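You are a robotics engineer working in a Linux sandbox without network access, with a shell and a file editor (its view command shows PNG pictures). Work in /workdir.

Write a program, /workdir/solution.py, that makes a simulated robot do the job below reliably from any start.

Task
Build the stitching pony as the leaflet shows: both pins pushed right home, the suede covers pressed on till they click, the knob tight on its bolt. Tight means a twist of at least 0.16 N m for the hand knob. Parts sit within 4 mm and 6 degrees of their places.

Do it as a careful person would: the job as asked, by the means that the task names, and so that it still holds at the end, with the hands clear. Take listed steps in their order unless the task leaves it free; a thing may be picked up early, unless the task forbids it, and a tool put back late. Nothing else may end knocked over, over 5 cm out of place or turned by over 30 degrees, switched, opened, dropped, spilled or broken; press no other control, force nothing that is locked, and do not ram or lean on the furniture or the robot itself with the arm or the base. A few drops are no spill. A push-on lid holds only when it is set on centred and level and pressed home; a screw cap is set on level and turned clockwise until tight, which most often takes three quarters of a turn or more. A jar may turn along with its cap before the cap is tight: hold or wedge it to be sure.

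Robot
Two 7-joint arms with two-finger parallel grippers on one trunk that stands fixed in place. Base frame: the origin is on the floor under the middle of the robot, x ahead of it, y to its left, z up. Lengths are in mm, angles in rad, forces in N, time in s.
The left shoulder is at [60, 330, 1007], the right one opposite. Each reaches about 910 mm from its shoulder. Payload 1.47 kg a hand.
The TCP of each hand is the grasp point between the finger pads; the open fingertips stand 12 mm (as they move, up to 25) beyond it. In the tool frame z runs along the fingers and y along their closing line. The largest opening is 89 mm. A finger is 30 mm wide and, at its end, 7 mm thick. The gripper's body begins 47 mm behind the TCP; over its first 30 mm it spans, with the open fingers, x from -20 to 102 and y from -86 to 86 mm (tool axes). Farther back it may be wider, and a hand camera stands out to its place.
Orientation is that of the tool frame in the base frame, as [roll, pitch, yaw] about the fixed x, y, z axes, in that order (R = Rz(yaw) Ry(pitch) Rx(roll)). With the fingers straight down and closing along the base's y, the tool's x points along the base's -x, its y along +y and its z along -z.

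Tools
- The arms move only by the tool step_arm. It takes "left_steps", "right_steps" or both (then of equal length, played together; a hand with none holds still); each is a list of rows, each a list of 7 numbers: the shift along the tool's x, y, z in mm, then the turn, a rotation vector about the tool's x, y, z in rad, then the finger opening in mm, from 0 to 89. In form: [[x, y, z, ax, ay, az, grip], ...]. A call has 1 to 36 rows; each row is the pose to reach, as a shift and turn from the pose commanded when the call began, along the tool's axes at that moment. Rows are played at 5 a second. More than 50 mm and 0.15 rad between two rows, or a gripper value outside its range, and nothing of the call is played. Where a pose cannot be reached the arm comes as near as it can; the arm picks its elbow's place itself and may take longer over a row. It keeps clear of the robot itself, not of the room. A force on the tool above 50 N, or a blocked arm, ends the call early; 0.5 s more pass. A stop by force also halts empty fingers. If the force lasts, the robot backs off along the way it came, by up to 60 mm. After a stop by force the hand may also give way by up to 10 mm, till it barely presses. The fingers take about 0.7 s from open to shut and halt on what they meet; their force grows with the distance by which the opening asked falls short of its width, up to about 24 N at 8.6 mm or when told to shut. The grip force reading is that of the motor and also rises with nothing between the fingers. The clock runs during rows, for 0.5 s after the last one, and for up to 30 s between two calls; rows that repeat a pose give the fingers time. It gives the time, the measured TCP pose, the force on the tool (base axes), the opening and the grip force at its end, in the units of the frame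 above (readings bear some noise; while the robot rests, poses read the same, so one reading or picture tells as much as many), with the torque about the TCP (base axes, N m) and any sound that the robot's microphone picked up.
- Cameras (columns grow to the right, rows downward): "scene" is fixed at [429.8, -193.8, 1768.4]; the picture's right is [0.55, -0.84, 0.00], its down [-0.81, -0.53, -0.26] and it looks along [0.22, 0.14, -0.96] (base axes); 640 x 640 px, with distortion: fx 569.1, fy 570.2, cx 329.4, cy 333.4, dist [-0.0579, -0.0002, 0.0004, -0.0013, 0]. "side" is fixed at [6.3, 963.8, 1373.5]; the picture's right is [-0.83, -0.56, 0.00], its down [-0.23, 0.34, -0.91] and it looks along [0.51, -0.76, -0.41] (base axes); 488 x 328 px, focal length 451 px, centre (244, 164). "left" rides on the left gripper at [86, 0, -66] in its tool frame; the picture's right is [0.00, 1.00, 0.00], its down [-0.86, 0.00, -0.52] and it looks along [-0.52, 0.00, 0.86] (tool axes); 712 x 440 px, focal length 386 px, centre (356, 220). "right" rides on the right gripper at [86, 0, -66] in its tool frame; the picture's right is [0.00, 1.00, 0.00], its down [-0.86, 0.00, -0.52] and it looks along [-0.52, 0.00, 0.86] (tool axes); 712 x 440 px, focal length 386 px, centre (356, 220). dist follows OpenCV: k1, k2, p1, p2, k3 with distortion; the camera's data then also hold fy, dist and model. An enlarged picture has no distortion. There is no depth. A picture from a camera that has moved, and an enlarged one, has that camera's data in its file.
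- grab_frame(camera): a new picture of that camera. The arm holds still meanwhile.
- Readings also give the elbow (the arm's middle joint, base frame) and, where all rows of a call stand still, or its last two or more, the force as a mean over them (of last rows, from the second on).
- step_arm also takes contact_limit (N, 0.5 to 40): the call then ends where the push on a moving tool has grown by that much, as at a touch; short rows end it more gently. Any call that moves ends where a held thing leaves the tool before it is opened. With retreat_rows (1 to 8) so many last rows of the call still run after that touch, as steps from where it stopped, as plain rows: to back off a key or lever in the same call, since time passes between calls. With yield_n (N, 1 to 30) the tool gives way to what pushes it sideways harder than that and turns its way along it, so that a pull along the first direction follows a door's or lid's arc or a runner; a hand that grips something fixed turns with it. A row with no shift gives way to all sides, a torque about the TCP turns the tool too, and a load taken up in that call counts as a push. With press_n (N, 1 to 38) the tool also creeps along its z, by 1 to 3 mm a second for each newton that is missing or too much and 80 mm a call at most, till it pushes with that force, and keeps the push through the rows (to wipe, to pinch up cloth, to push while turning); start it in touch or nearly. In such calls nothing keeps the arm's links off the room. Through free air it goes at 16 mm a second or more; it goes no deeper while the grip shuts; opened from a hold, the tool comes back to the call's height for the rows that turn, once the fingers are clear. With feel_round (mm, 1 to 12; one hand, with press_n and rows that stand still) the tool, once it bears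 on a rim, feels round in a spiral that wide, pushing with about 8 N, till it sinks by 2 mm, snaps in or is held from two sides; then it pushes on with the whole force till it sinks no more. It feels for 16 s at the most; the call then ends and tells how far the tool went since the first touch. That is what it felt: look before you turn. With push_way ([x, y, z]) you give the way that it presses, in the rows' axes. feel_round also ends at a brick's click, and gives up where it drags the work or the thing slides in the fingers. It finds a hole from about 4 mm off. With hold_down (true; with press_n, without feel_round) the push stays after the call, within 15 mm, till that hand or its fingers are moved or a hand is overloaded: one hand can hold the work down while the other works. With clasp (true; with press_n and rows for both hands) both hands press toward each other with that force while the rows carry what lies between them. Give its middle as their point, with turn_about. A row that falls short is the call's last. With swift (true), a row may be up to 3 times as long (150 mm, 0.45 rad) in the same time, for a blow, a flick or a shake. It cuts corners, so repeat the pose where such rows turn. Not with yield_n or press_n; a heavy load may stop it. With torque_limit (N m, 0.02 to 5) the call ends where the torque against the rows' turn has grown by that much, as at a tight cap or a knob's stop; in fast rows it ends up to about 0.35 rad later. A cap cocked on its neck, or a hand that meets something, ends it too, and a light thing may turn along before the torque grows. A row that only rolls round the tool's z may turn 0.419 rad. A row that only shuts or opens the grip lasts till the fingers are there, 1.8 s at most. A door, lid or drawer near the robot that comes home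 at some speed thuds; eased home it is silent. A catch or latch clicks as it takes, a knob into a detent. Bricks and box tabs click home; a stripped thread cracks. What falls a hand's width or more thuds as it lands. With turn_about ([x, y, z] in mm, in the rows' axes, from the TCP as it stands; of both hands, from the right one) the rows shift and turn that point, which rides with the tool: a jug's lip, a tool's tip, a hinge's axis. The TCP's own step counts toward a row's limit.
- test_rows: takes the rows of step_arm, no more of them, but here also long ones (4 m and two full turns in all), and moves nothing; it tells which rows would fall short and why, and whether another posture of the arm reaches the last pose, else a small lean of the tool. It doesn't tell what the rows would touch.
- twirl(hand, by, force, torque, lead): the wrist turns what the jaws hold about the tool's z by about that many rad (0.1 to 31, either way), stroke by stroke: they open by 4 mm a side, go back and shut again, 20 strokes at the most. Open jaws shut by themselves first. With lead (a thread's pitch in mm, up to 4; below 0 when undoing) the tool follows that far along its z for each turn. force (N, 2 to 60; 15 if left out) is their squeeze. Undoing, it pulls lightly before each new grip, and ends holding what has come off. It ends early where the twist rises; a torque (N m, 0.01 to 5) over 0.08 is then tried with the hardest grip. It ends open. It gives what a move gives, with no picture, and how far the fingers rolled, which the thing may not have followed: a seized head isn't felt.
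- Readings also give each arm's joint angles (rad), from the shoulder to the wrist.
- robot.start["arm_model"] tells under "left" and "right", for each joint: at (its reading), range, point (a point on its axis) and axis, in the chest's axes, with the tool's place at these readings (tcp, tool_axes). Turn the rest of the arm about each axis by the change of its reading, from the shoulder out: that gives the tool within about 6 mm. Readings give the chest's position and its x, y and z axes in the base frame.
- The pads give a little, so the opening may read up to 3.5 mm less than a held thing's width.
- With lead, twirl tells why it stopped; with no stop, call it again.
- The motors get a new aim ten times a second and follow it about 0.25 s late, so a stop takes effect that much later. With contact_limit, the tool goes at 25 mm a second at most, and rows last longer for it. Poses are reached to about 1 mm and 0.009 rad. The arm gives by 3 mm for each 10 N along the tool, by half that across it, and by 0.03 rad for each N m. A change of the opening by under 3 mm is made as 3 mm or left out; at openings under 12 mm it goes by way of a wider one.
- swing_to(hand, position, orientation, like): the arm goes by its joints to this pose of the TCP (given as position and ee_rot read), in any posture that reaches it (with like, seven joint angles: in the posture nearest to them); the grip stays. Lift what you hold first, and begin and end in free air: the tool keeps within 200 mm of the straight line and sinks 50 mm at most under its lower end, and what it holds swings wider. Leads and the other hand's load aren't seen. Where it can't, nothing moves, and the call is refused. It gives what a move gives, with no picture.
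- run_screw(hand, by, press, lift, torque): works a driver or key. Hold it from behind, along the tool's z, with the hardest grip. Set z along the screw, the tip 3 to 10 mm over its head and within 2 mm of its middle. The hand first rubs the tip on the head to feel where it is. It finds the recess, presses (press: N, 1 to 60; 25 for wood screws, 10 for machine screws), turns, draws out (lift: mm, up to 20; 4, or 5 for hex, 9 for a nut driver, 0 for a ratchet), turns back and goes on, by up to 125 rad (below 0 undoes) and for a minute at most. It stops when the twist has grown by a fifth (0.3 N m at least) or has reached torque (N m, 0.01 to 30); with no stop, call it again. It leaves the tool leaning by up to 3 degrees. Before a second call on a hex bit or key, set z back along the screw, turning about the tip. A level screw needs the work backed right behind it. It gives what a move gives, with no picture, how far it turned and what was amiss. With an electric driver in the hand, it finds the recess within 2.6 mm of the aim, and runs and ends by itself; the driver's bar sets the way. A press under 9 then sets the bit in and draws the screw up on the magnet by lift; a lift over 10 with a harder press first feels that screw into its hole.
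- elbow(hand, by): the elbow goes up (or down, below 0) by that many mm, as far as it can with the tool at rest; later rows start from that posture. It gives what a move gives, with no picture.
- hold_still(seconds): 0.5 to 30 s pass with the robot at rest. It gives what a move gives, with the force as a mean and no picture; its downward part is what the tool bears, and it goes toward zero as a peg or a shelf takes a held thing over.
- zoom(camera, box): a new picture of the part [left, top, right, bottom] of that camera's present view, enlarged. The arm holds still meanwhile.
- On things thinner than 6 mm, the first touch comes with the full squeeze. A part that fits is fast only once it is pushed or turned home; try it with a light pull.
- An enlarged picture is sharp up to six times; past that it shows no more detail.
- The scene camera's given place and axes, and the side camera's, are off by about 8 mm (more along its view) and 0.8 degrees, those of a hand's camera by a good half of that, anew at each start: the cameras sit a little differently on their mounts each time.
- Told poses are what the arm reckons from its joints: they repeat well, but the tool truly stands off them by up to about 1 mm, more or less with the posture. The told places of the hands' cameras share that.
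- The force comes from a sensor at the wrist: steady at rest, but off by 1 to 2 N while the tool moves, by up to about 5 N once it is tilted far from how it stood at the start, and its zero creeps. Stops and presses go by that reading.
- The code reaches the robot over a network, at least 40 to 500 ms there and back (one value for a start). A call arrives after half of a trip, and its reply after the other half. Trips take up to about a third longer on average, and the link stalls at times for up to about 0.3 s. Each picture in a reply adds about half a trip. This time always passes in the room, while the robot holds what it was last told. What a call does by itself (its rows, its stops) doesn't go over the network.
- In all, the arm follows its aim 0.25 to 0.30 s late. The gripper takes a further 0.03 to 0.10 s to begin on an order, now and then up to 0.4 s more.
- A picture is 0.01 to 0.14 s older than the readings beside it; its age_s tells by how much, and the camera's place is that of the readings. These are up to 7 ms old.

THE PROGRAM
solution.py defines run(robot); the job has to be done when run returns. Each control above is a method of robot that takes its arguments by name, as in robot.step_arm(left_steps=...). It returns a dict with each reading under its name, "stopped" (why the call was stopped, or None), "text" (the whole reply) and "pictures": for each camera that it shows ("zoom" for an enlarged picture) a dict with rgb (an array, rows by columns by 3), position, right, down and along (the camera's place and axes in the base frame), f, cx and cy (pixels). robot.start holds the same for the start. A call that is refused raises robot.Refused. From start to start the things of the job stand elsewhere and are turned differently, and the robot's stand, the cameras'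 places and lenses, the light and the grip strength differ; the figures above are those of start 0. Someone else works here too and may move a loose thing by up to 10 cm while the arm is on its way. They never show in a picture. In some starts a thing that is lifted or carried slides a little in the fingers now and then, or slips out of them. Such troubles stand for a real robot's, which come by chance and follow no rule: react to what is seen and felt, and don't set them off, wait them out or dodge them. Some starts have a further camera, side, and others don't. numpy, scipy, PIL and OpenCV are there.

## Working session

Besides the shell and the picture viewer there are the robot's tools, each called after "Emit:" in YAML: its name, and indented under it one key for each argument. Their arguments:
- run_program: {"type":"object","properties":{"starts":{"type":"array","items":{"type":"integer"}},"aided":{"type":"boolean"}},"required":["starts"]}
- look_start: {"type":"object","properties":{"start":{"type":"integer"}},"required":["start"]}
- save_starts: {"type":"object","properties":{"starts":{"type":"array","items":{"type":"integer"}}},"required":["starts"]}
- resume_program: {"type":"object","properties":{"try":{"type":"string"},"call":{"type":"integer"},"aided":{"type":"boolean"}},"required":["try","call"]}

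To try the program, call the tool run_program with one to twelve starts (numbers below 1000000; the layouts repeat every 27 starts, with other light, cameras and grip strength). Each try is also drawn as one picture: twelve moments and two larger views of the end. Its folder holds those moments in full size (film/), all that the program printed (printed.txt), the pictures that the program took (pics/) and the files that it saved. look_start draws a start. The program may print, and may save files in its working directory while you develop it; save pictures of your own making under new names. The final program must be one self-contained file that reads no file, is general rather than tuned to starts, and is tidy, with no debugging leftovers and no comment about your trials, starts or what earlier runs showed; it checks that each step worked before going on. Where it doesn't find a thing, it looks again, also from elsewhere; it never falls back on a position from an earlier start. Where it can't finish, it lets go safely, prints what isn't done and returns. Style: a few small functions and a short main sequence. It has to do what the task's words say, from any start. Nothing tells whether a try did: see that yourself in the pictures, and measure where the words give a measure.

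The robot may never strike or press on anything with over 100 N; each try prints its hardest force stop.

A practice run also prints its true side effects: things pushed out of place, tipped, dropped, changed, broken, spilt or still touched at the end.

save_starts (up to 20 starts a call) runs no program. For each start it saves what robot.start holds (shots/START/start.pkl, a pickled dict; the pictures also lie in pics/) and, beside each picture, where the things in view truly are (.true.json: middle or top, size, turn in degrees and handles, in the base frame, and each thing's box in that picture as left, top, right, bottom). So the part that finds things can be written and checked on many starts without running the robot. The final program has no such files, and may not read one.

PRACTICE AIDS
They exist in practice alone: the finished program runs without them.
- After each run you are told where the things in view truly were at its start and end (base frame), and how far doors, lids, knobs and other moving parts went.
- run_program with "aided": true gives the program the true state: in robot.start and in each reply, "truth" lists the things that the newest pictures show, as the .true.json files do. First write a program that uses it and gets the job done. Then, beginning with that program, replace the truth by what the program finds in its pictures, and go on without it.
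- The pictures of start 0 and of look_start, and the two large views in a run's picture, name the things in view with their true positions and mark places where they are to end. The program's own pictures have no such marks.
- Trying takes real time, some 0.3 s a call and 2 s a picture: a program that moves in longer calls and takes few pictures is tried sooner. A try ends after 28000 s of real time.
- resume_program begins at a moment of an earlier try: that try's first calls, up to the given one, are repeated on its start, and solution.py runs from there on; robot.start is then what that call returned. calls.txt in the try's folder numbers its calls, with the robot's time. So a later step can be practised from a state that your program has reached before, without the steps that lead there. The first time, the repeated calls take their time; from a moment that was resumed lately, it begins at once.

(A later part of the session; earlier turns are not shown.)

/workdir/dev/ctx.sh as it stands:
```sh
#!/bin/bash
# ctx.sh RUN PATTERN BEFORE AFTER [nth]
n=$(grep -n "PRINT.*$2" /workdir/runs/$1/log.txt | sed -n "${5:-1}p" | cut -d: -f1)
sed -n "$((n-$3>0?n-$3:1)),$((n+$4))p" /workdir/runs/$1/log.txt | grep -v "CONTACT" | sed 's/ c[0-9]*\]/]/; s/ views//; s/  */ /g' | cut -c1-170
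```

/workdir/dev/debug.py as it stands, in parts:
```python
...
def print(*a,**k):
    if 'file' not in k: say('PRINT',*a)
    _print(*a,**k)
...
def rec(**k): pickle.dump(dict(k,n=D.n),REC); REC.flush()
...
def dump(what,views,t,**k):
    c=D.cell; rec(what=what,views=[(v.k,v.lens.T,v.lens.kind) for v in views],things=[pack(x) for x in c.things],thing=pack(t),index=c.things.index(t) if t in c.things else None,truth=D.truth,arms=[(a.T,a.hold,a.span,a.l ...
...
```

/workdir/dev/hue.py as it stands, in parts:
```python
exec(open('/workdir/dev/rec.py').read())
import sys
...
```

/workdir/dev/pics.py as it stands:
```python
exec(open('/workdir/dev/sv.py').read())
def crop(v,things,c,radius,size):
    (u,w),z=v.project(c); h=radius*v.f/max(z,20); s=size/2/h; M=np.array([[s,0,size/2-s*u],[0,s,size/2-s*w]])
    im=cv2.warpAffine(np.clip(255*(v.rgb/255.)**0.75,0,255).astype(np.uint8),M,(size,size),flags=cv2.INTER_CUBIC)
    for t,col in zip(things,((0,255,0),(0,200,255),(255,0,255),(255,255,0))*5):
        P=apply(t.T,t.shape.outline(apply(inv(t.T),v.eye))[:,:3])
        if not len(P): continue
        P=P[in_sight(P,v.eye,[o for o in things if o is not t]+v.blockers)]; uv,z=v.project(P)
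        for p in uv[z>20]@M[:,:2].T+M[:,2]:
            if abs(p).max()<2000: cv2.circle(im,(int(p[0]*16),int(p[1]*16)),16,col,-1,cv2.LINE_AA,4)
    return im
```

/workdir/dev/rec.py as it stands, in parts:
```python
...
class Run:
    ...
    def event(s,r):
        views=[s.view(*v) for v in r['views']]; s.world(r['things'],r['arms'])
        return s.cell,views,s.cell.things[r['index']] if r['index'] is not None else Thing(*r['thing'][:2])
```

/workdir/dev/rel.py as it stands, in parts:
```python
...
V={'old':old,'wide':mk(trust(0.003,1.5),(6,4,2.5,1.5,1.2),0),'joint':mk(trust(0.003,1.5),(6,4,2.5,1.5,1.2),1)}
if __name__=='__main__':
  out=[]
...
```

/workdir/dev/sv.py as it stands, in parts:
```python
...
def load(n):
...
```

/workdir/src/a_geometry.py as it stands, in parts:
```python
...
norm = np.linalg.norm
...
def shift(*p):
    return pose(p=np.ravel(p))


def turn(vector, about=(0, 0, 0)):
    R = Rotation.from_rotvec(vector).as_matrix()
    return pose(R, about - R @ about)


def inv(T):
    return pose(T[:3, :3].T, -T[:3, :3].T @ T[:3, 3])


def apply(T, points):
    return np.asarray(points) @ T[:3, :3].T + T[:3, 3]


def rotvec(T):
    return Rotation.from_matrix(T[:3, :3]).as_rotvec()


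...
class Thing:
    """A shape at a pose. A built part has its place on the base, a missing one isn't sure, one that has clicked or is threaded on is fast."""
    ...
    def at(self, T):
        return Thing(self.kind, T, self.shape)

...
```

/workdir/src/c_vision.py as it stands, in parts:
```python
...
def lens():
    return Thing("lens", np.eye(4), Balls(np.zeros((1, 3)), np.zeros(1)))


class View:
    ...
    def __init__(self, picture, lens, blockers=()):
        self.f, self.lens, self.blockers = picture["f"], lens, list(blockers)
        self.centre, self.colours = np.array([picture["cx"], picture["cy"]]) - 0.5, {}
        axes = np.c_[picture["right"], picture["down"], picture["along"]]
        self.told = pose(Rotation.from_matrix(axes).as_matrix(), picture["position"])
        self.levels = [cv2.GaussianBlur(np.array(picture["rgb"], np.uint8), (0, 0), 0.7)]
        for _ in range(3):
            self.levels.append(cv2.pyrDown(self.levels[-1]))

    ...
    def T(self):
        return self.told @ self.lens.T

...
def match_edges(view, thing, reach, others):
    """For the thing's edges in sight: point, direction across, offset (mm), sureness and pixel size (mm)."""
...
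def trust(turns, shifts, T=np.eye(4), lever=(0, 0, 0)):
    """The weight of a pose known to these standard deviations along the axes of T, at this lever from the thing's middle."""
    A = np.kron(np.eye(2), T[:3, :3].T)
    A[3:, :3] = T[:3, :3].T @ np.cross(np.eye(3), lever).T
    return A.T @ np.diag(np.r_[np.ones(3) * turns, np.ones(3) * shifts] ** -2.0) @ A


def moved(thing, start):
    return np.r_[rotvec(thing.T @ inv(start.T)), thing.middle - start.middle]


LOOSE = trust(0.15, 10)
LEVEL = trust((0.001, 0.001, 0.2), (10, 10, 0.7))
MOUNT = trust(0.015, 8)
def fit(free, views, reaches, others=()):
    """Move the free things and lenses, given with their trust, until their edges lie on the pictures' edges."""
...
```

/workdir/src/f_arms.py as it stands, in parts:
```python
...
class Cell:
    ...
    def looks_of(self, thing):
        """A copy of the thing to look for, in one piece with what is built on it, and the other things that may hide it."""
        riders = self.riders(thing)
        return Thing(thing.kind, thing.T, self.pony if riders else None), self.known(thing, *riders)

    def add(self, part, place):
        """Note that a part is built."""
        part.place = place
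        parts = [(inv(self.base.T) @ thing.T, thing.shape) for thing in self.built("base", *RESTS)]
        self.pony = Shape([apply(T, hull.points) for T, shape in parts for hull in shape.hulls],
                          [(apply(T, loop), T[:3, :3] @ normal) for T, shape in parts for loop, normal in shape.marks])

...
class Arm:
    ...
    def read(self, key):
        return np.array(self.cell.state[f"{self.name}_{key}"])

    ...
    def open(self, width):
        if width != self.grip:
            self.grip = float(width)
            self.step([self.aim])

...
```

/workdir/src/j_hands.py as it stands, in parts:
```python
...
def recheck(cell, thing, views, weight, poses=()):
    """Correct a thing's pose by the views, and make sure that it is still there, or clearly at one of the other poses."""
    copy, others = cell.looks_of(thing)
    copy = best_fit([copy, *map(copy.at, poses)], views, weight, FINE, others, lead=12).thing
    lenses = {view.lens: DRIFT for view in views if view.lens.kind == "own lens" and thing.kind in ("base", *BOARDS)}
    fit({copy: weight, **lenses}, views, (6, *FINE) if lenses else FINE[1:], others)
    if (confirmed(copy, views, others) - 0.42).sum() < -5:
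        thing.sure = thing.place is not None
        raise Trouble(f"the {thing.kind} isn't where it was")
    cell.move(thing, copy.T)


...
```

View /workdir/runs/040_start19/d0159_load_jaw.jpg

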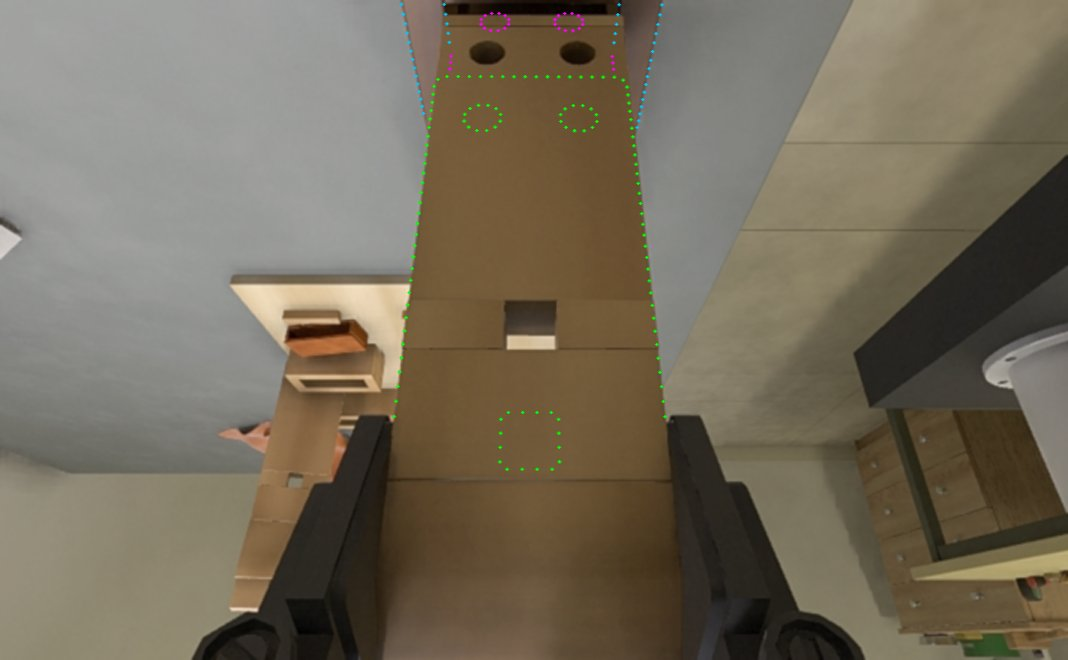

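```bash
cd /workdir && bash dev/ctx.sh 040_start19 "cover doesn't go in" 48 62
```

```text
[444 718s] recheck base d[-1.1 -1. -0.8] r[-0.2 -0.2 0. ] share 0.90/353 1 true[-0.9 -1.4 0.2]
[447 724s] width 75.9 F [ 0.7 -0.6 -0.1]
[450 724s] recheck base d[0.3 0.9 0.8] r[0.2 0.2 0.2] share 0.85/1027 3 true[0.4 0.6 1. ]
[450 724s] load pin tool d [-0.2 -0.1 -0.1] r [ 0. -0.3 0.1] share 0.85/216 3 true[-0.1 -0.1 1.5]
[453 740s] push 6 short -2.0 side [ 0.3 -0. 0.8] F [ 1.2 -4.3 0.3] w 17.8
[455 740s] recheck base d[ 0.1 1.4 -0.2] r[-0.2 -0.1 0.2] share 0.90/453 2 true[ 0.5 -0.1 0.8]
[455 740s] load pin tool d [-0.2 -0. -0.2] r [ 0. -0.1 0. ] share 0.63/45 2 true[ 0.2 -0.6 1.2]
[461 748s] recheck base d[-0.1 -1.5 -0.2] r[-0. -0. -0.1] share 0.92/861 2 true[ 0.4 -0.6 0.6]
[461 748s] recheck pin d[ 0.3 -0.1 0.2] r[-0.2 0. 0.3] share 0.69/67 2 true[-0.3 -0.3 1.9]
[461 748s] rest pin short 0.1 fast False
[461 748s] checkpoint 461
[461 748s] INSTALL cover
[461 748s] LOCATE cover
[469 763s] find cover [653.6 269.8 756.6] up [0.99, 0.02, -0.13] 0.76 2 true[ 0.6 -3.2 0.6]
[469 763s] grip cover left price 7.7 w 54.5 z [0.01, -0.13, -0.99] -> [0.0, -0.97, 0.26] local [20.4 -0. 22. ]
[472 772s] recheck cover d[ 0.1 -0.1 -0. ] r[-0.1 -0.1 0.1] share 0.81/147 1 true[ 0.8 -3.3 0.6]
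[475 778s] width 52.8 F [-0.3 0.1 0. ]
[476 780s] PUT cover
[487 795s] recheck base d[ 0. -0.6 -0.4] r[-0. 0.1 0. ] share 0.86/1276 3 true[ 0.4 -1.1 0.3]
[487 795s] recheck jaw d[-0.1 0.1 0.2] r[-0.1 0.1 0.2] share 0.85/419 3 true[ 0.5 -0.1 0.5]
[487 795s] load cover tool d [ 0.6 -0. -0.1] r [ 0. 2.2 -0. ] share 0.67/443 3 true[-0.7 -0.5 4.7]
[489 800s] push 10 short 24.3 side [-0.4 -0.5 0. ] F [-0.1 0.4 1.8] w 52.8
[493 801s] recheck base d[-0.1 -0. -0.4] r[ 0.2 -0. 0. ] share 0.87/1281 3 true[ 0.2 -1.1 -0.2]
[493 801s] recheck jaw d[-0. 0.2 0.4] r[-0.1 0.1 0.2] share 0.85/377 3 true[ 0.4 -0.3 0.3]
[493 801s] load cover tool d [-1.6 0.1 -0.5] r [ 0. 4.1 -0. ] share 0.78/443 3 true[-0.3 0. 3.2]
[495 806s] push 10 short 23.0 side [-0.4 -0.1 0. ] F [-0.2 0.4 0.6] w 52.8
[499 808s] recheck base d[ 0.2 -1.2 1. ] r[ 0.2 -0. -0. ] share 0.86/1261 3 true[ 0.5 -2.3 0.8]
[499 808s] recheck jaw d[-0. 0.3 0.5] r[-0.2 0.1 0.2] share 0.83/355 3 true[ 0.5 -1.6 1.3]
[499 808s] load cover tool d [ 0.2 -0. 0.6] r [ 0. 2.7 -0. ] share 0.67/440 3 true[-0.1 -0.7 4.1]
[501 813s] push 10 short 22.2 side [ 0.1 -1. -0. ] F [-0.4 0.1 0.7] w 52.8
[505 814s] recheck base d[-0.2 0.5 0.2] r[ 0.1 -0. -0. ] share 0.87/1250 3 true[ 0.3 -1.8 1. ]
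[505 814s] recheck jaw d[-0. 0.3 0.3] r[-0.2 0.1 0.3] share 0.85/359 3 true[ 0.3 -1.2 1.2]
[505 814s] load cover tool d [-0.6 0. 0.7] r [ 0. 0.7 -0. ] share 0.78/423 3 true[ 0. -1.4 2.6]
[507 819s] push 10 short 21.6 side [ 0.5 -1.1 -0. ] F [-0.1 0.3 0.6] w 52.8
[511 820s] recheck base d[ 0.2 0.6 -0.4] r[0. 0. 0.] share 0.86/1257 3 true[ 0.5 -1.2 0.6]
[511 820s] recheck jaw d[-0.1 0.1 0.1] r[-0. 0. 0.1] share 0.80/349 3 true[ 0.4 -0.8 0.6]
[511 820s] load cover tool d [ 0.4 0. -0.5] r [ 0. 0. -0.] share 0.77/420 3 true[-0.2 -1.2 2.7]
[513 825s] push 10 short 22.2 side [ 0.1 -0.8 -0. ] F [-0.1 0.3 0.7] w 52.8
[517 826s] recheck base d[ 0.2 -0.6 0.5] r[ 0. -0. -0.] share 0.86/1256 3 true[ 0.7 -1.8 1. ]
[517 826s] recheck jaw d[-0. 0.2 0.4] r[-0.1 0.1 0.2] share 0.82/350 3 true[ 0.6 -1.3 1.4]
[517 826s] load cover tool d [-0.3 -0. 0.4] r [ 0. 0.2 -0. ] share 0.77/421 3 true[-0.4 -1.5 2.6]
[519 831s] push 10 short 21.5 side [-0.4 0. -0. ] F [-0.2 0.3 0.7] w 52.8
[521 834s] PRINT Starting this step afresh: the cover doesn't go in
[521 834s] CLEAR_HANDS
[526 846s] SET_DOWN
[526 846s] PUT cover STAGE [651.6 147.4 747.2] up[1. 0. 0.]
[531 855s] load cover tool d [-0.1 0. -0. ] r [ 0. 0.2 -0. ] share 0.55/140 1 true[ 1.4 -1.4 -0.8]
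[533 859s] push 6 short 0.3 side [ 0.6 -0.6 0. ] F [-0.1 -0.1 0.6] w 52.8
[534 859s] load cover tool d [ 0. -0. 0.1] r [ 0. 0.1 -0. ] share 0.72/140 1 true[ 1.5 -0.7 -0.7]
[536 862s] rest cover short 0.1 fast False
[538 867s] LOCATE base
[544 878s] find base [510.8 28.5 848.7] up [-0.0, 0.0, 1.0] 0.88 2 true[-0.2 -1.5 79.7]
[544 878s] INSTALL cover
[544 878s] LOCATE cover
[550 888s] find cover [661.9 144.2 747.8] up [1.0, -0.01, 0.05] 0.90 2 true[-0.1 -0.8 0.8]
[550 888s] grip cover left price 5.9 w 54.5 z [-0.05, 0.0, -1.0] -> [0.0, -1.0, -0.0] local [17.9 -0. 22. ]
[553 893s] recheck cover d[ 0.2 0.2 -0.1] r[0.4 0.1 0.7] share 0.86/234 1 true[ 0.1 -0.6 0.7]
[556 898s] width 52.8 F [-0.7 -0.2 -0.2]
[557 901s] PUT cover
[567 913s] recheck base d[-0.2 0.2 0.2] r[ 0. -0. 0.] share 0.84/1340 3 true[-0.4 -1. 0.9]
[567 913s] recheck jaw d[0.2 0.4 0.2] r[-0.4 0.2 0.2] share 0.84/372 3 true[-0.2 -0.3 1.1]
[567 913s] load cover tool d [ 0.8 -0.1 0. ] r [-0. 5.3 0. ] share 0.89/336 3 true[-0.3 -1. 0.6]
[569 921s] push 10 short -0.1 side [ 0.6 -0.8 -0. ] F [-0.7 0.7 1.1] w 54.9
[572 921s] recheck base d[-0.1 0.4 1. ] r[0.2 0.2 0.1] share 0.88/1181 3 true[-0.5 -0.6 1.9]
[572 921s] recheck jaw d[-0. -0.1 -0. ] r[0.1 0.1 0.1] share 0.85/212 3 true[-0.2 0.4 1.8]
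[572 921s] load cover tool d [-0.5 0. -0.5] r [-0. -0.7 0. ] share 0.92/276 3 true[-0.1 0.1 1.1]
[574 926s] > heard: snap
[574 926s] click True True short -2.1 F [-1.6 4.6 19.8]
[579 930s] recheck base d[ 0.1 -0.5 -1.2] r[-0.1 -0.1 -0. ] share 0.89/1355 3 true[-0.4 -0.1 0.7]
[579 930s] recheck jaw d[ 0.1 0.2 -0. ] r[-0.1 0.1 0.2] share 0.86/212 3 true[-0.2 -0.7 0.6]
[579 930s] recheck cover d[ 0. 0.7 -0.1] r[ 0. 0.1 -0.1] share 0.92/281 3 true[ 0.1 -1.2 0.3]
[579 930s] rest cover short -0.1 fast True
[579 930s] checkpoint 579
[579 930s] INSTALL cover
[579 930s] LOCATE cover
[589 949s] find cover [505.5 192.8 754.4] up [0.99, -0.15, -0.07] 0.85 2 true[ 0.5 -1.2 1.4]
[589 949s] grip cover left price 10.2 w 54.5 z [0.06, 0.16, -0.99] -> [0.01, -1.0, -0.01] local [17.9 0. 3. ]
[592 955s] recheck cover d[-0.2 0.5 0.3] r[0.4 0.2 0.2] share 0.86/176 1 true[ 0.3 -0.7 1.7]
[595 961s] width 52.8 F [-1.3 -0.2 2.7]
[596 963s] PUT cover
[605 974s] recheck base d[ 0. -0.4 0.7] r[-0.2 0.1 -0.1] share 0.87/1334 3 true[-0.3 -0.5 1.3]
[605 974s] recheck jaw d[-0. -0.1 -0.3] r[ 0.1 -0. 0.1] share 0.89/297 3 true[-0.2 -0.4 1.1]
[605 974s] load cover tool d [-0. 0. 1.6] r [-0. -1.7 0. ] share 0.80/449 3 true[-0.4 -0.7 0.8]
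[607 983s] push 10 short -0.4 side [ 0.1 -0.7 -0. ] F [-0.5 -0.2 1.9] w 54.9
[610 983s] recheck base d[-0.2 -0.6 0.2] r[-0. 0. -0.] share 0.85/1216 3 true[-0.6 -1.1 1.5]
[610 983s] recheck jaw d[-0. -0.2 -0. ] r[ 0.1 -0. -0.2] share 0.91/116 3 true[-0.4 -1. 1.6]
[610 983s] load cover tool d [-0.4 -0. 0.6] r [ 0. -1. -0.] share 0.91/282 3 true[-0.5 -1.6 -0.4]
[612 988s] > heard: snap
[612 988s] click True True short -2.5 F [ 0.7 -1.5 14.7]
[617 991s] recheck base d[ 0.2 1. -0.9] r[-0. -0. 0.] share 0.87/1421 3 true[-0.4 -0.1 0.7]
[617 991s] recheck jaw d[-0.1 0. -0. ] r[ 0.1 0. -0.1] share 0.87/236 3 true[-0.3 -0.8 0.7]
[617 991s] recheck cover d[-0.2 -1. -0.5] r[-0.2 0.3 -0.3] share 0.93/386 3 true[-0.3 -0.9 -0.1]
[617 991s] rest cover short -0.5 fast True
[617 991s] checkpoint 617
[617 991s] INSTALL bolt
[617 991s] LOCATE bolt
[626 1007s] find bolt [475.5 335.7 765.5] up [1.0, -0.0, -0.0] 0.86 2 true[ 0.5 -0.3 0.5]
[626 1007s] grip bolt left price 6.9 w 22 z [0.01, -0.26, -0.97] -> [-0.0, -0.26, -0.97] local [ 17.1 0. -22.5]
[629 1019s] recheck bolt d[-0.2 0.4 -0.4] r[-0.2 0. 0. ] share 0.91/122 1 true[0.2 0.1 0.1]
[632 1024s] width 22.0 F [-0.6 -0.1 0.3]
[633 1027s] PUT bolt
[642 1038s] recheck base d[ 0.1 0. -0.2] r[-0. 0.1 -0.1] share 0.87/1888 3 true[-0.2 -0.1 0.5]
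```

```bash
cd /workdir && for r in 0 1 4 6 14 15 16 17 18 19; do echo "== $r: $(grep -E "INSTALL|push [0-9]" runs/040_start$r/log.txt | awk '{ if ($4=="INSTALL") printf " %s:", $5; else printf "|" }')"; done
```

```text
== 0: | spacer:||| jaw:| jaw:|||| pin:| pin:| cover:| cover:| cover:| bolt:| washer:| knob:| wax:| post:| reel:|
== 1: | spacer:|| jaw:||||||||| jaw:||| pin:| pin:| cover:|||||| cover:||| bolt:||||||||| washer:| knob:| wax:|||||||||| post:| reel:|
== 4: | spacer:||| jaw:|||||||| jaw:||| jaw:||| pin:| pin:| cover:| cover:| cover:| bolt:||||| washer:| knob:| wax:| post:||||||||||||||| post: post: post:||||||||| reel:|
== 6: | spacer:| jaw: jaw:|||| jaw:||||||| pin:| pin:||| cover:| cover:||| bolt:| washer:| knob:| wax:| post:| reel:|
== 14: | spacer:| jaw:| jaw:| pin:| pin:| pin:| cover:| cover:| bolt:|| washer:||| knob:| wax:| post:||| reel:|
== 15: | spacer:||||| jaw:| jaw:||| pin:| pin:| cover:| cover:| cover:| cover:|| bolt:| washer:| knob:| wax:|| post:| reel:|
== 16: | spacer:| jaw:| jaw:|||||||| pin:| pin:| cover:| cover:| bolt:| washer:||||| knob:| wax:| post:| reel:|
== 17: | spacer:| jaw:| jaw:| pin:| pin:| cover:| cover:| cover:| bolt:| washer:| knob:| wax:| post:| reel:|
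== 18: | spacer:| jaw: jaw:| jaw:||| jaw:||| pin:| pin:| cover:| cover:| bolt:||||||||||||| washer:| knob:| wax:| post:| reel:|
== 19: | spacer:| spacer:| jaw:|||||||||||||||||||||||||| jaw:| jaw:| pin:| pin:| cover:||||||| cover:| cover:| bolt:| washer:||| knob:| wax:| post:| reel:|
```

```bash
cd /workdir && show(){ awk -v k="$2" -v n="$3" '$4=="INSTALL"{c[$5]++; on=($5==k && c[$5]==n)} on' runs/$1/log.txt | grep -v CONTACT | sed 's/ c[0-9]*\]/]/; s/ views//; s/  */ /g' | cut -c1-150; }; show 040_start1 wax 1; show 040_start1 jaw 1
```

```text
[812 1306s] INSTALL wax
[812 1306s] LOCATE wax
[821 1321s] find wax [ 691.4 -299.4 761.3] up [-0.01, 0.01, 1.0] 0.92 2 true[ 0.4 -0.4 -0.7]
[821 1321s] grip wax right price 4.8 w 35.8 z [0.72, -0.48, -0.5] -> [0.04, 0.87, -0.49] local [-5.4 -4.5 39.4]
[825 1329s] recheck wax d[ 0.9 -0. 1. ] r[-0.3 -0.1 -0. ] share 0.93/139 1 true[ 1.3 -0.4 0.3]
[828 1333s] width 35.6 F [-0.4 0.5 0.5]
[829 1336s] PUT wax
[839 1350s] recheck base d[0.2 0.1 2. ] r[0.3 0.3 0. ] share 0.73/1301 3 true[-0.3 1.6 1.2]
[839 1350s] load wax tool d [ 0.7 1.4 -1.8] r [ 0.5 -1. -1.6] share 0.92/254 3 true[1. 1.6 1.8]
[841 1355s] push 6 short 10.7 side [ 0.8 -1.7 -0. ] F [-0.7 -2.6 1.1] w 35.6
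[845 1356s] recheck base d[-0. -0.1 0. ] r[ 0.1 0.1 -0. ] share 0.76/1255 3 true[-0.3 1.5 1.2]
[845 1356s] load wax tool d [ 0.1 0.1 -0.2] r [ 0. -0. -0.1] share 0.90/231 3 true[-0.1 1.8 1.2]
[847 1360s] push 6 short 11.9 side [ 0.3 -0.9 -0. ] F [-0.7 -0.5 0.4] w 35.6
[851 1361s] recheck base d[0.1 0.2 0.3] r[ 0.1 0. -0.2] share 0.74/1261 3 true[-0.2 1.7 1.5]
[851 1361s] load wax tool d [ 0. 0. -0.] r [ 0. -0. -0.] share 0.92/233 3 true[0.4 1. 1.7]
[853 1366s] push 6 short 11.3 side [ 0.7 -0.5 -0. ] F [-0.5 -1.1 1.4] w 35.6
[857 1367s] recheck base d[-1. 0.2 0. ] r[ 0. 0.1 -0.1] share 0.74/1256 3 true[-0.3 1.9 1.5]
[857 1367s] load wax tool d [ 0.1 0. -0.2] r [ 0. 0. -0.] share 0.88/235 3 true[-0. 0.9 1.9]
[859 1371s] push 6 short 13.2 side [ 0.9 0.1 -0. ] F [-0.3 0.2 1. ] w 35.6
[863 1372s] recheck base d[0.2 0.2 0.1] r[-0. -0.1 0.1] share 0.75/1254 3 true[-0.1 2.2 1.7]
[863 1372s] load wax tool d [ 0.2 -0.1 -0.4] r [ 0.2 -1.6 0.3] share 0.91/253 3 true[0.2 0.8 2.1]
[865 1376s] push 6 short 12.2 side [ 0.4 -0.2 -0. ] F [-0.3 -0.2 0.5] w 35.6
[869 1378s] recheck base d[-0.1 0.4 0.1] r[ 0. 0. -0.] share 0.75/1264 3 true[-0.1 2.6 1.7]
[869 1378s] load wax tool d [-0.1 -0. 0.2] r [0. 0.3 0. ] share 0.89/252 3 true[0.7 1. 2.4]
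[871 1382s] push 6 short 12.7 side [0.8 0.5 0. ] F [-0.3 0. 1. ] w 35.6
[875 1383s] recheck base d[ 0.1 -0.3 -0. ] r[-0. 0. -0.] share 0.75/1263 3 true[-0. 2.3 1.7]
[875 1383s] load wax tool d [ 0.1 0. -0.1] r [ 0. -0. -0.] share 0.89/243 3 true[0.8 1.4 1.8]
[877 1388s] push 6 short 11.7 side [ 0.9 0.2 -0. ] F [-0.4 0.1 0. ] w 35.6
[881 1389s] recheck base d[-1.8 0.8 -0.1] r[-0. 0. -0.5] share 0.75/1268 3 true[0.2 2.1 1.6]
[881 1389s] load wax tool d [-0.2 -0. 0.3] r [-0. 0.5 0. ] share 0.88/243 3 true[0.6 1.1 2. ]
[883 1393s] push 6 short 12.8 side [0.1 0.1 0. ] F [-0.4 0.6 0.7] w 35.6
[887 1394s] recheck base d[ 0.2 0.1 -0.1] r[-0. -0.1 0. ] share 0.76/1263 3 true[0.4 2.2 1.6]
[887 1394s] load wax tool d [-0. 0. 0.] r [ 0. 0.1 -0. ] share 0.92/233 3 true[0.9 0.9 1.4]
[889 1398s] push 6 short 13.2 side [-0. -0.1 -0. ] F [-0.4 0.2 0.9] w 35.6
[893 1400s] recheck base d[ 0.2 -0.1 0.3] r[-0. -0. -0.1] share 0.76/1248 3 true[0.7 2.1 1.8]
[893 1400s] load wax tool d [ 0.1 0. -0.1] r [ 0. 0.1 -0. ] share 0.91/233 3 true[0.5 1.1 2.1]
[895 1405s] push 6 short 2.3 side [ 0.1 -0.4 -0. ] F [-0.3 0. 0.7] w 35.6
[898 1405s] recheck base d[ 0.2 0.3 -0.3] r[-0. 0.1 0.2] share 0.76/1218 3 true[-0.1 2.4 1.6]
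[898 1405s] load wax tool d [-0.2 -0. 0.3] r [-0. 0.3 0. ] share 0.91/207 3 true[0.7 0.9 1.6]
[903 1410s] recheck base d[-0.3 -0.3 -0.1] r[-0.1 0.1 0.1] share 0.76/1364 3 true[-0.4 2.1 1.4]
[903 1410s] recheck wax d[ 0.3 -0.3 -1.3] r[-0.4 -0.3 0. ] share 0.92/301 3 true[0.1 1.1 1.4]
[903 1410s] rest wax short 1.7 fast False
[903 1410s] checkpoint 903
[121 219s] INSTALL jaw
[121 219s] LOCATE jaw
[129 234s] find jaw [637.8 152.2 756.4] up [-1.0, 0.01, -0.03] 0.79 2 true[ 1.8 1.2 -0.6]
[131 242s] grip jaw right price 2.6 w 50 z [0.08, 0.27, -0.96] -> [0.01, 0.97, -0.26] local [-13. 0. 118.5]
[135 249s] recheck jaw d[-0.5 0. -0.2] r[-0.2 0.2 -0.3] share 0.83/192 1 true[ 1.2 1.2 -0.8]
[138 255s] width 50.0 F [-0.2 0.2 -0.1]
[139 257s] PUT jaw
[147 267s] recheck base d[ 0. -0.5 0.8] r[ 0.1 0.1 -0.1] share 0.89/866 3 true[1.4 0.3 1. ]
[147 267s] load jaw tool d [ 2.1 0.7 -1.1] r [ 0. -0.6 0.1] share 0.64/405 3 true[-0.7 0.9 -3.4]
[149 275s] push 6 short 27.6 side [-0.5 0.3 -0. ] F [-0.1 0.7 -0.3] w 50.0
[153 276s] recheck base d[ 0. 0.1 -0.1] r[ 0. 0. -0.] share 0.88/775 3 true[1.5 0.5 0.9]
[153 276s] load jaw tool d [-0.3 0. -0.1] r [-0. 0.1 0. ] share 0.64/364 3 true[-0. 0.5 -2.9]
[155 280s] push 6 short 27.9 side [0.2 0.4 0. ] F [-0.4 0.2 0. ] w 50.0
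[159 281s] recheck base d[0. 0. 0.] r[ 0. -0. 0.] share 0.90/797 3 true[1.5 0.5 0.9]
[159 281s] load jaw tool d [-0.2 0. 0.2] r [0. 0.1 0. ] share 0.63/366 3 true[-0.7 1.1 -2.8]
[161 285s] push 6 short 28.0 side [0.6 0.3 0. ] F [0.2 0.5 0.1] w 50.0
[165 286s] recheck base d[-0. 0. -0.] r[-0. 0. 0.] share 0.89/778 3 true[1.5 0.5 0.9]
[165 286s] load jaw tool d [-0.1 0. -0.1] r [0. 0.1 0. ] share 0.64/366 3 true[-0.6 0.2 -2.7]
[167 291s] push 6 short 28.1 side [0. 0.3 0. ] F [-0.3 0.7 -0.4] w 50.0
[171 292s] recheck base d[-0. 0. 0.] r[ 0. 0. -0.] share 0.89/784 3 true[1.5 0.5 0.9]
[171 292s] load jaw tool d [-0.1 0. 0.1] r [0. 0.1 0. ] share 0.64/366 3 true[-0.3 0.2 -2.4]
[173 296s] push 6 short 28.0 side [-0.4 0. -0. ] F [-0.4 0.6 -0.1] w 50.0
[177 297s] recheck base d[0. 0. 0.] r[-0. -0. 0.] share 0.89/793 3 true[1.5 0.5 0.9]
[177 297s] load jaw tool d [-0.1 0. -0. ] r [ 0. -0.1 0. ] share 0.65/366 3 true[-0.2 1.3 -2.2]
[179 302s] push 6 short 28.3 side [0.9 0.1 0. ] F [-0.5 0. 0.4] w 50.0
[183 303s] recheck base d[ 0.1 0. -0. ] r[-0. 0. -0.] share 0.88/773 3 true[1.6 0.5 0.9]
[183 303s] load jaw tool d [-0. 0. -0.2] r [0. 0.1 0. ] share 0.65/362 3 true[-0.5 0.4 -2.3]
[185 307s] push 6 short 28.4 side [0.5 0.2 0. ] F [-0.5 0.6 0.1] w 50.0
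[189 308s] recheck base d[ 0. 0. -0.1] r[ 0. -0. -0.] share 0.89/769 3 true[1.6 0.5 0.8]
[189 308s] load jaw tool d [-0.1 0. 0.1] r [ 0. -0.1 0. ] share 0.65/367 3 true[-1. 0.7 -2.4]
[191 312s] push 6 short 28.5 side [-0. 0.9 0. ] F [0. 0.6 0. ] w 50.0
[195 314s] recheck base d[-0. -0. 0.1] r[0. 0. 0.] share 0.89/809 3 true[1.5 0.5 0.9]
[195 314s] load jaw tool d [-0.1 0. -0. ] r [0. 0.1 0. ] share 0.64/366 3 true[-1. 1.3 -2.3]
[197 322s] push 6 short -3.2 side [ 0.3 -0.1 0. ] F [-1.3 -0.7 4. ] w 50.0
[200 322s] recheck base d[ 0.1 -0.5 -1.3] r[ 0. -0. 0.3] share 0.87/825 3 true[ 0.6 -1. -0.4]
[200 322s] load jaw tool d [-0.9 0. -0.7] r [-0. -0.3 0. ] share 0.60/389 3 true[-1.3 0.6 -0.8]
[205 326s] recheck base d[0.8 0.9 1.2] r[ 0. -0. 0.1] share 0.85/969 3 true[ 1.4 -0.1 0.8]
[205 326s] recheck jaw d[-0.8 0.9 -0.2] r[ 0.3 1.5 -0.7] share 0.63/560 3 true[0.3 0.4 0.6]
[205 326s] rest jaw short -0.2 fast False
[205 326s] checkpoint 205
```

```bash
cd /workdir && ls runs/040_start1/d020* runs/040_start1/d083* runs/040_start1/d084*
```

```text
runs/040_start1/d0200_load_jaw.jpg
runs/040_start1/d0205_re_jaw.jpg
runs/040_start1/d0839_load_wax.jpg
runs/040_start1/d0845_load_wax.jpg
```

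View /workdir/runs/040_start1/d0205_re_jaw.jpg

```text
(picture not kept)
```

```bash
cd /workdir && cat dev/rec.py dev/truth.py; python3 - <<'E'
import pickle
f=open('/workdir/runs/040_start1/rec.pkl','rb')
n=0
while True:
    r=pickle.load(f)
    if r['what']=='find' and r['truth']:
        print(r['n']); 
        for t in r['truth'][:5]: print(t)
        break
E
```

```text
exec(open('/workdir/dev/pics.py').read())
def records(run):
    out=[]
    with open(f'/workdir/runs/{run}/rec.pkl','rb') as f:
        while 1:
            try: out.append(pickle.load(f))
            except EOFError: return out
class Run:
    def __init__(s,run):
        s.run=run; s.recs=records(run); s.start=s.recs[0]['start']; s.cell=Cell(types.SimpleNamespace(start=s.start))
        s.pics={r['k']:r for r in s.recs if r['what']=='picture'}
        s.files=sorted([f for f in glob.glob(f'/workdir/runs/{run}/pics/*.png') if '/000_' not in f],key=lambda f:int(f.split('/')[-1].split('_')[0]))[-len(s.pics):] if s.pics else []
        cks=sorted(glob.glob(f'/workdir/runs/{run}/ck*.pkl'))
        s.ck=pickle.load(open(cks[0],'rb')) if cks else None
    def view(s,k,T,kind='lens'):
        r=s.pics[k]; c=s.cell; c.state.update(r['state'])
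        for a in c.arms: a.T=a.reading()
        p=dict(r['pic'],rgb=cv2.imread(s.files[k-1])[...,::-1]); L=lens(); L.T,L.kind=T,kind
        if r['cam']=='scene': v=View(p,L,c.left.body()+c.right.body()); L.grey=s.ck and s.ck['scene'][1]
        else:
            a=getattr(c,r['cam']); v=View(p,L); a.T=v.told@inv(a.mount); v.blockers=a.body()[2:]+a.other.body(); L.grey=s.ck and s.ck['arms'][a is c.right][1]
        v.rgb,v.cam=p['rgb'],r['cam']; return v
    def world(s,things,arms=()):
        c=s.cell; c.things=[]
        for k,T,p,su,f in things:
            if k=='clutter': continue
            t=Thing(k,T); t.place,t.sure,t.fast=p,su,f; c.things.append(t)
        c.base=c.loose('base')[0] if c.loose('base') else c.built('base')[0]
        for t in c.built(*RESTS)[:1]: c.add(t,t.place)
        for a,(T,hold,span,load) in zip(c.arms,arms): a.T,a.hold,a.span,a.load=T,hold,span,c.things[load] if load is not None else None
    def event(s,r):
        views=[s.view(*v) for v in r['views']]; s.world(r['things'],r['arms'])
        return s.cell,views,s.cell.things[r['index']] if r['index'] is not None else Thing(*r['thing'][:2])
NAMES={'pony base':'base','spacer block':'spacer','pony jaw':'jaw','red headed pin':'pin','carriage bolt':'bolt','wide washer':'washer','reel post':'post','waxed thread reel':'reel','round wax cake':'wax','suede jaw cover':'cover','hand knob':'knob','pony jaw board':'jaw board','jaw board':'jaw board','pony parts board':'parts board'}
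def from_truth(ts):
    out=[]
    for t in ts:
        k=NAMES.get(t['name'])
        if not k: continue
        sh=SHAPES[k]; c=np.array(t['centre']); R=turn(rad(t['yaw'])*Z)
        if t['tilt']>45:
            if k in('pin','bolt'): R=frame(X,Z)
            elif k=='washer': R=frame(Y,Z)
            elif k=='cover': R=frame(np.cross(Z,across(t['yaw'])) if 0 else X,Z)
        if 'board' in k: out.append(Thing(k,shift(c[0],c[1],740)@R)); continue
        out.append(Thing(k,shift(c)@R@shift(-sh.middle)))
    return out
3
{'name': 'pony base', 'centre': [709.0, -14.0, 769.0], 'size': [260.0, 90.0, 58.0], 'yaw': -7.0, 'tilt': 0, 'foot_top_z': [740.0, 798.0]}
{'name': 'spacer block', 'centre': [738.0, -171.0, 777.0], 'size': [30.0, 50.0, 56.0], 'yaw': -75.0, 'tilt': 0, 'foot_top_z': [749.0, 805.0]}
{'name': 'pony jaw', 'centre': [720.0, 353.0, 844.0], 'size': [30.0, 50.0, 190.0], 'yaw': -90.0, 'tilt': 0, 'foot_top_z': [749.0, 939.0]}
{'name': 'red headed pin', 'centre': [610.0, 338.0, 765.0], 'size': [18.0, 18.0, 94.0], 'yaw': 178.0, 'tilt': 90, 'foot_top_z': [756.0, 774.0]}
{'name': 'pony jaw', 'centre': [636.0, 151.0, 757.0], 'size': [30.0, 50.0, 190.0], 'yaw': 90.0, 'tilt': 91, 'foot_top_z': [740.0, 774.0]}
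```

```bash
cd /workdir && cat src/a_geometry.py | sed -n 1,240p
```

```text
import collections
import contextlib
import functools
import itertools

import cv2
import numpy as np
from scipy.linalg import block_diag
from scipy.sparse.csgraph import dijkstra
from scipy.spatial import ConvexHull
from scipy.spatial.distance import cdist
from scipy.spatial.transform import Rotation

# ---------------------------------------------------------------- geometry

X, Y, Z = np.eye(3)
rad = np.radians
norm = np.linalg.norm


def unit(v):
    v = np.asarray(v, float)
    return v / np.maximum(norm(v, axis=-1, keepdims=True), 1e-12)


def pose(R=np.eye(3), p=(0, 0, 0)):
    T = np.eye(4)
    T[:3, :3], T[:3, 3] = R, p
    return T


def shift(*p):
    return pose(p=np.ravel(p))


def turn(vector, about=(0, 0, 0)):
    R = Rotation.from_rotvec(vector).as_matrix()
    return pose(R, about - R @ about)


def inv(T):
    return pose(T[:3, :3].T, -T[:3, :3].T @ T[:3, 3])


def apply(T, points):
    return np.asarray(points) @ T[:3, :3].T + T[:3, 3]


def rotvec(T):
    return Rotation.from_matrix(T[:3, :3]).as_rotvec()


def frame(z, x, p=(0, 0, 0)):
    """The pose at p with this z axis and its x axis as near to x as can be."""
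    z = unit(z)
    y = unit(np.cross(z, np.asarray(x) + [1e-7, 2e-7, 3e-7]))
    return pose(np.c_[np.cross(y, z), y, z], p)


def blend(A, B, share):
    D = inv(A) @ B
    return A @ pose(turn(rotvec(D) * share)[:3, :3], D[:3, 3] * share)


def box(xs, ys, zs):
    return np.array(list(itertools.product(xs, ys, zs)), float)


def ring(radius, z, sides=24):
    a = np.arange(sides) * 2 * np.pi / sides
    return np.c_[radius * np.cos(a), radius * np.sin(a), np.full(sides, z)]


def lathe(*profile):
    return np.vstack([ring(radius, z) for radius, z in profile])


def prism(profile, half):
    return np.array([(x, y, z) for x, z in profile for y in (-half, half)], float)


def mark(loop, normal, at):
    """The outline of a hole in the face with this normal."""
    return apply(frame(normal, Y, at), loop), np.asarray(normal, float)


def oblong(a, b):
    return np.array([(-a, -b, 0), (a, -b, 0), (a, b, 0), (-a, b, 0)], float)


class Shape:
    """A union of convex solids, with marks (outlines of holes) on their faces."""

    def __init__(self, solids, marks=(), step=3.0):
        self.hulls = [ConvexHull(s) for s in solids]
        self.planes = [np.unique(h.equations.round(5), axis=0) for h in self.hulls]
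        self.corners = np.vstack(solids)
        self.low, self.high = self.corners.min(0), self.corners.max(0)
        self.middle, self.radius = (self.low + self.high) / 2, norm(self.high - self.low) / 2
        self.marks, self.step = marks, step

    def edges(self):
        """Rows of point, tangent, the normals on both sides, and how squarely both must face the eye for the edge to show."""
        lines = [line for hull in self.hulls for line in self._hull_lines(hull)]
        edges = self._real(self._sample(lines, self.step))
        lines = [(a, b, n, n, 0.3) for loop, n in self.marks for a, b in zip(loop, np.roll(loop, 1, 0))]
        return np.vstack([edges, self._sample(lines, self.step)]) if lines else edges

    def skin(self):
        """Points spread over the surface."""
        step = max(self.step, 4.0)
        skin = np.vstack([h.points[h.vertices] for h in self.hulls] + [self._skin(h, step) for h in self.hulls])
        skin = skin[self.distance(skin) > -0.3]
        return skin[np.sort(np.unique((skin / step).round(), axis=0, return_index=True)[1])]

    @functools.cache
    def spread(self, step):
        """Points on the surface, about this far apart."""
        return self.skin[np.unique((self.skin / step).round(), axis=0, return_index=True)[1]]

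    @staticmethod
    def _hull_lines(hull):
        for i, others in enumerate(hull.neighbors):
            for k, j in enumerate(others):
                n, m = hull.equations[i, :3], hull.equations[j, :3]
                if j > i and n @ m < 0.9999:
                    yield (*hull.points[np.delete(hull.simplices[i], k)], n, m, 0.12 if n @ m < 0.9 else 1)

    @staticmethod
    def _sample(lines, step):
        rows = []
        for a, b, n, m, facing in lines:
            count = max(1, round(norm(b - a) / step))
            rows += [np.r_[a + (b - a) * (k + 0.5) / count, unit(b - a), n, m, facing] for k in range(count)]
        return np.array(rows)

    def _real(self, edges):
        """Leave out the seams where two solids meet flush."""
        p, n, m = edges[:, :3], edges[:, 6:9], edges[:, 9:12]
        cos = (n * m).sum(1, keepdims=True)
        shut_n = self.distance(p + 0.1 * n - 0.3 * unit(m - cos * n)) < 0
        shut_m = self.distance(p + 0.1 * m - 0.3 * unit(n - cos * m)) < 0
        hollow = self.distance(p + 0.3 * unit(n + m)) < 0
        return edges[~(shut_n | shut_m) | (hollow & (shut_n != shut_m))]

    @staticmethod
    def _skin(hull, step):
        points = []
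        for a, b, c in hull.points[hull.simplices]:
            n = int(max(norm(b - a), norm(c - a), norm(c - b)) / step) + 1
            u, v = np.triu_indices(n + 1)
            points.append(a + np.outer(u / n, b - a) + np.outer(1 - v / n, c - a))
        return np.vstack(points)

    def distance(self, points):
        """A lower bound on the distance from the shape, below zero inside it."""
        return np.min([(planes[:, :3] @ points.T + planes[:, 3:]).max(0) for planes in self.planes], axis=0)

    def hides(self, points, eye, margin=-0.25):
        """Whether the shape, grown by the margin, lies between each point and the eye."""
        hidden = np.zeros(len(points), bool)
        for planes in self.planes:
            a = planes[:, :3] @ points.T + planes[:, 3:] - margin
            b = (planes[:, :3] @ eye + planes[:, 3] - margin)[:, None]
            t = a / np.where(np.abs(a - b) < 1e-9, 1e-9, a - b)
            enter = np.where((a > 0) & (b <= 0), t, 0).max(0)
            leave = np.where((a <= 0) & (b > 0), t, 1).min(0)
            hidden |= (enter < leave) & ~((a > 0) & (b > 0)).any(0)
        return hidden

    def outline(self, eye):
        """The edge samples that show from the eye."""
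        e = self.edges
        sight = unit(eye - e[:, :3])
        a, b = (sight * e[:, 6:9]).sum(1), (sight * e[:, 9:12]).sum(1)
        e = e[((a > 0) != (b > 0)) | (np.minimum(a, b) > e[:, 12])]
        return e[~self.hides(e[:, :3], eye)]


class Balls:
    """A union of spheres, to stand for an arm."""

    def __init__(self, centres, radii):
        self.centres, self.radii = centres, radii
        self.low, self.high = (centres - radii[:, None]).min(0), (centres + radii[:, None]).max(0)
        self.middle, self.radius = (self.low + self.high) / 2, norm(self.high - self.low) / 2

    def distance(self, points):
        return (cdist(self.centres, points) - self.radii[:, None]).min(0)

    def hides(self, points, eye, margin=0.0):
        sight, offset = points - eye, self.centres - eye
        along = offset @ unit(sight).T
        aside = (offset**2).sum(1)[:, None] - along**2
        return ((aside < (self.radii[:, None] + margin) ** 2) & (along > 0) & (along < norm(sight, axis=1))).any(0)


class Thing:
    """A shape at a pose. A built part has its place on the base, a missing one isn't sure, one that has clicked or is threaded on is fast."""

    def __init__(self, kind, T, shape=None):
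        self.kind, self.T, self.shape = kind, T, shape or SHAPES[kind]
        self.place, self.sure, self.fast = None, True, False

    @property
    def middle(self):
        return apply(self.T, self.shape.middle)

    def at(self, T):
        return Thing(self.kind, T, self.shape)

    def hides(self, points, eye, margin):
        back = inv(self.T)
        return self.shape.hides(apply(back, points), apply(back, eye), margin)


def gap(points, things, cap=30.0, table=True):
    """How far the points are from the things and the table, up to the cap."""
    flat = points.reshape(-1, 3)
    gaps = np.minimum(flat[:, 2] - TABLE if table else np.full(len(flat), cap), cap)
    low, high = flat.min(0), flat.max(0)
    for thing in things:
        shape, middle = thing.shape, thing.middle
        if norm(np.clip(middle, low, high) - middle) < shape.radius + cap:
            local = (flat - thing.T[:3, 3]) @ thing.T[:3, :3]
            inside = np.abs(local - shape.middle) < (shape.high - shape.low) / 2 + cap
            near = np.flatnonzero(inside[:, 0] & inside[:, 1] & inside[:, 2])
            if len(near):
                gaps[near] = np.minimum(gaps[near], shape.distance(local[near]))
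    return gaps.reshape(points.shape[:-1])


def carry(poses, points):
    """The points at each of the poses."""
    poses = np.asarray(poses)
    return points @ np.swapaxes(poses[..., :3, :3], -1, -2) + poses[..., None, :3, 3]
```

```bash
cd /workdir && cat dev/pics.py | head -30; cat > dev/bundle.py <<'E'
import sys
exec(open('/workdir/dev/rec.py').read())
np.set_printoptions(precision=2,suppress=True,linewidth=200)
def normal(thing,views,others,reach,cams):
    """normal equations over [thing, per-view lens]"""
    n=6+6*len(views); H=np.zeros((n,n)); g=np.zeros(n)
    for k,view in enumerate(views):
        if found:=match_edges(view,thing,reach,others):
            points,across,offsets,sure,size=found; R=view.told[:3,:3]
            J=np.zeros((len(points),n)); J[:,:6]=np.c_[np.cross(points-thing.middle,across),across]
            J[:,6+6*k:12+6*k]=-np.c_[np.cross(points-view.eye,across)@R,across@R]
            w=0.1*sure/(0.2**2+size**2)/(1+(offsets/(0.4*reach))**2)**2
            H+=J.T*w@J; g+=J.T*w@offsets
    return H,g
def bundle(run,upto=10**9):
    R=Run(run); L={'left':R.ck['arms'][0][0],'right':R.ck['arms'][1][0],'scene':R.ck['scene'][0]}; L0=dict(L); names=list(L)
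    ev=[r for r in R.recs if r['what'] in('find','recheck') and 1<len(r['views'])<=3 and r['n']>R.ck['n'] and r['n']<upto and (r['what']=='find' and r['share']>0.7 or r['what']=='recheck' and r['thing'][0]=='base')]
    seen=set(); evs=[]
    for r in ev:
        key=tuple(np.round(R.pics[v[0]]['pic']['position'][j]/10) for v in r['views'] for j in range(3))
        if key not in seen: seen.add(key); evs.append(r)
    data=[]
    for r in evs:
        cell,views,t=R.event(r)
        if t.kind=='base': t=cell.base
        c,o=cell.looks_of(t); o=[x.at(x.T) for x in o if not(x.kind==t.kind and norm(x.middle-t.middle)<25)]
        for v in views: v.lens=Thing('own lens',L[v.cam],v.lens.shape); v.levels=v.levels[:2]+[None,None]; v.rgb=None
        data.append((c,views,o,LEVEL if t.kind=='base' else LOOSE))
    for it in range(4):
        H=block_diag(*[MOUNT]*3); g=np.zeros(18)
        for c,views,o,w in data:
            for v in views: v.lens.T=L[v.cam]
            D=trust(0.001,0.6)
            fit({c:w,**{v.lens:D for v in views}},views,(3,2,1.2),o)
            h,b=normal(c,views,o,1.2,None); n=len(b)
            # variables: thing, per-view lens (local), global lenses
            A=np.zeros((n+18,n+18)); r_=np.zeros(n+18); A[:n,:n]=h; r_[:n]=b; A[:6,:6]+=w
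            for k,v in enumerate(views):
                s=slice(6+6*k,12+6*k); j=names.index(v.cam); G=slice(n+6*j,n+6*j+6)
                d=moved(v.lens,v.lens.at(L[v.cam])); Dk=D*(100 if v.cam=='scene' else 1)
                A[s,s]+=Dk; A[G,G]+=Dk; A[s,G]-=Dk; A[G,s]-=Dk; r_[s]-=D@d; r_[G]+=D@d
            K=np.linalg.solve(A[:n,:n],A[:n,n:]); H+=A[n:,n:]-A[n:,:n]@K; g+=r_[n:]-K.T@r_[:n]
        st=np.linalg.solve(H,g)
        for j,k in enumerate(names): L[k]=shift(st[6*j+3:6*j+6])@turn(st[6*j:6*j+3],L[k][:3,3])@L[k]
    out=[]
    for k,a in zip(names,R.cell.arms):
        p=inv(a.mount)[:3,3]; e=a.mount[:3,:3]@(apply(L0[k],p)-apply(L[k],p))
        out.append(f"{k} tcp err {e} rot {np.degrees(rotvec(L0[k]@inv(L[k])))}")
    print(run,len(data),' | '.join(out),flush=True)
    return L
if __name__=='__main__':
    for run in sys.argv[1:]: pickle.dump(bundle(run),open(f'/tmp/L_{run}.pkl','wb'))
E
export OMP_NUM_THREADS=1 OPENBLAS_NUM_THREADS=1; (time python3 dev/bundle.py 040_start1 040_start0 040_start4 040_start6 040_start14) > /tmp/b1.txt 2>&1 & python3 dev/bundle.py 040_start15 040_start16 040_start17 040_start18 040_start19; wait; cat /tmp/b1.txt
```

```text
exec(open('/workdir/dev/sv.py').read())
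def crop(v,things,c,radius,size):
    (u,w),z=v.project(c); h=radius*v.f/max(z,20); s=size/2/h; M=np.array([[s,0,size/2-s*u],[0,s,size/2-s*w]])
    im=cv2.warpAffine(np.clip(255*(v.rgb/255.)**0.75,0,255).astype(np.uint8),M,(size,size),flags=cv2.INTER_CUBIC)
    for t,col in zip(things,((0,255,0),(0,200,255),(255,0,255),(255,255,0))*5):
        P=apply(t.T,t.shape.outline(apply(inv(t.T),v.eye))[:,:3])
        if not len(P): continue
        P=P[in_sight(P,v.eye,[o for o in things if o is not t]+v.blockers)]; uv,z=v.project(P)
        for p in uv[z>20]@M[:,:2].T+M[:,2]:
            if abs(p).max()<2000: cv2.circle(im,(int(p[0]*16),int(p[1]*16)),16,col,-1,cv2.LINE_AA,4)
    return im
040_start15 58 left tcp err [ 0.11 -0.99  0.68] rot [-0.09  0.18  0.03] | right tcp err [-0.08 -0.34  0.58] rot [ 0.03  0.11 -0.03]
040_start16 54 left tcp err [-0.25  0.75  0.14] rot [-0.01 -0.12  0.09] | right tcp err [ 1.05  0.21 -0.53] rot [-0.02 -0.07  0.02]
040_start17 53 left tcp err [0.02 0.88 0.52] rot [-0.05 -0.03  0.04] | right tcp err [ 0.46 -0.38 -0.19] rot [-0.1  -0.03  0.13]
040_start18 64 left tcp err [-0.31  0.46  0.36] rot [-0.23 -0.04 -0.06] | right tcp err [-0.25  0.1  -0.23] rot [ 0.15 -0.01 -0.01]
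040_start19 57 left tcp err [ 0.18 -0.55  0.22] rot [-0.01  0.11 -0.02] | right tcp err [-0.29 -0.49 -0.13] rot [ 0.01  0.13 -0.06]
040_start1 70 left tcp err [-0.12 -0.7   1.34] rot [0.08 0.08 0.13] | right tcp err [0.72 0.64 0.25] rot [ 0.08 -0.1  -0.15]
040_start0 53 left tcp err [ 1.18 -0.88  0.05] rot [-0.17  0.24 -0.12] | right tcp err [-0.2  -0.39  0.19] rot [-0.03  0.11 -0.01]
040_start4 4 left tcp err [1.02 0.15 0.7 ] rot [-0.   -0.04 -0.09] | right tcp err [ 1.77 -0.26 -0.65] rot [-0.13 -0.02  0.09]
040_start6 61 left tcp err [0.12 0.49 0.66] rot [-0.03 -0.03 -0.01] | right tcp err [0.66 0.25 0.82] rot [-0.05 -0.05  0.02]
040_start14 58 left tcp err [-0.09 -0.16  0.4 ] rot [-0.09 -0.04  0.05] | right tcp err [ 0.38 -0.09  0.49] rot [-0.11  0.    0.05]

real	1m56.888s
user	1m54.859s
sys	0m0.707s
```

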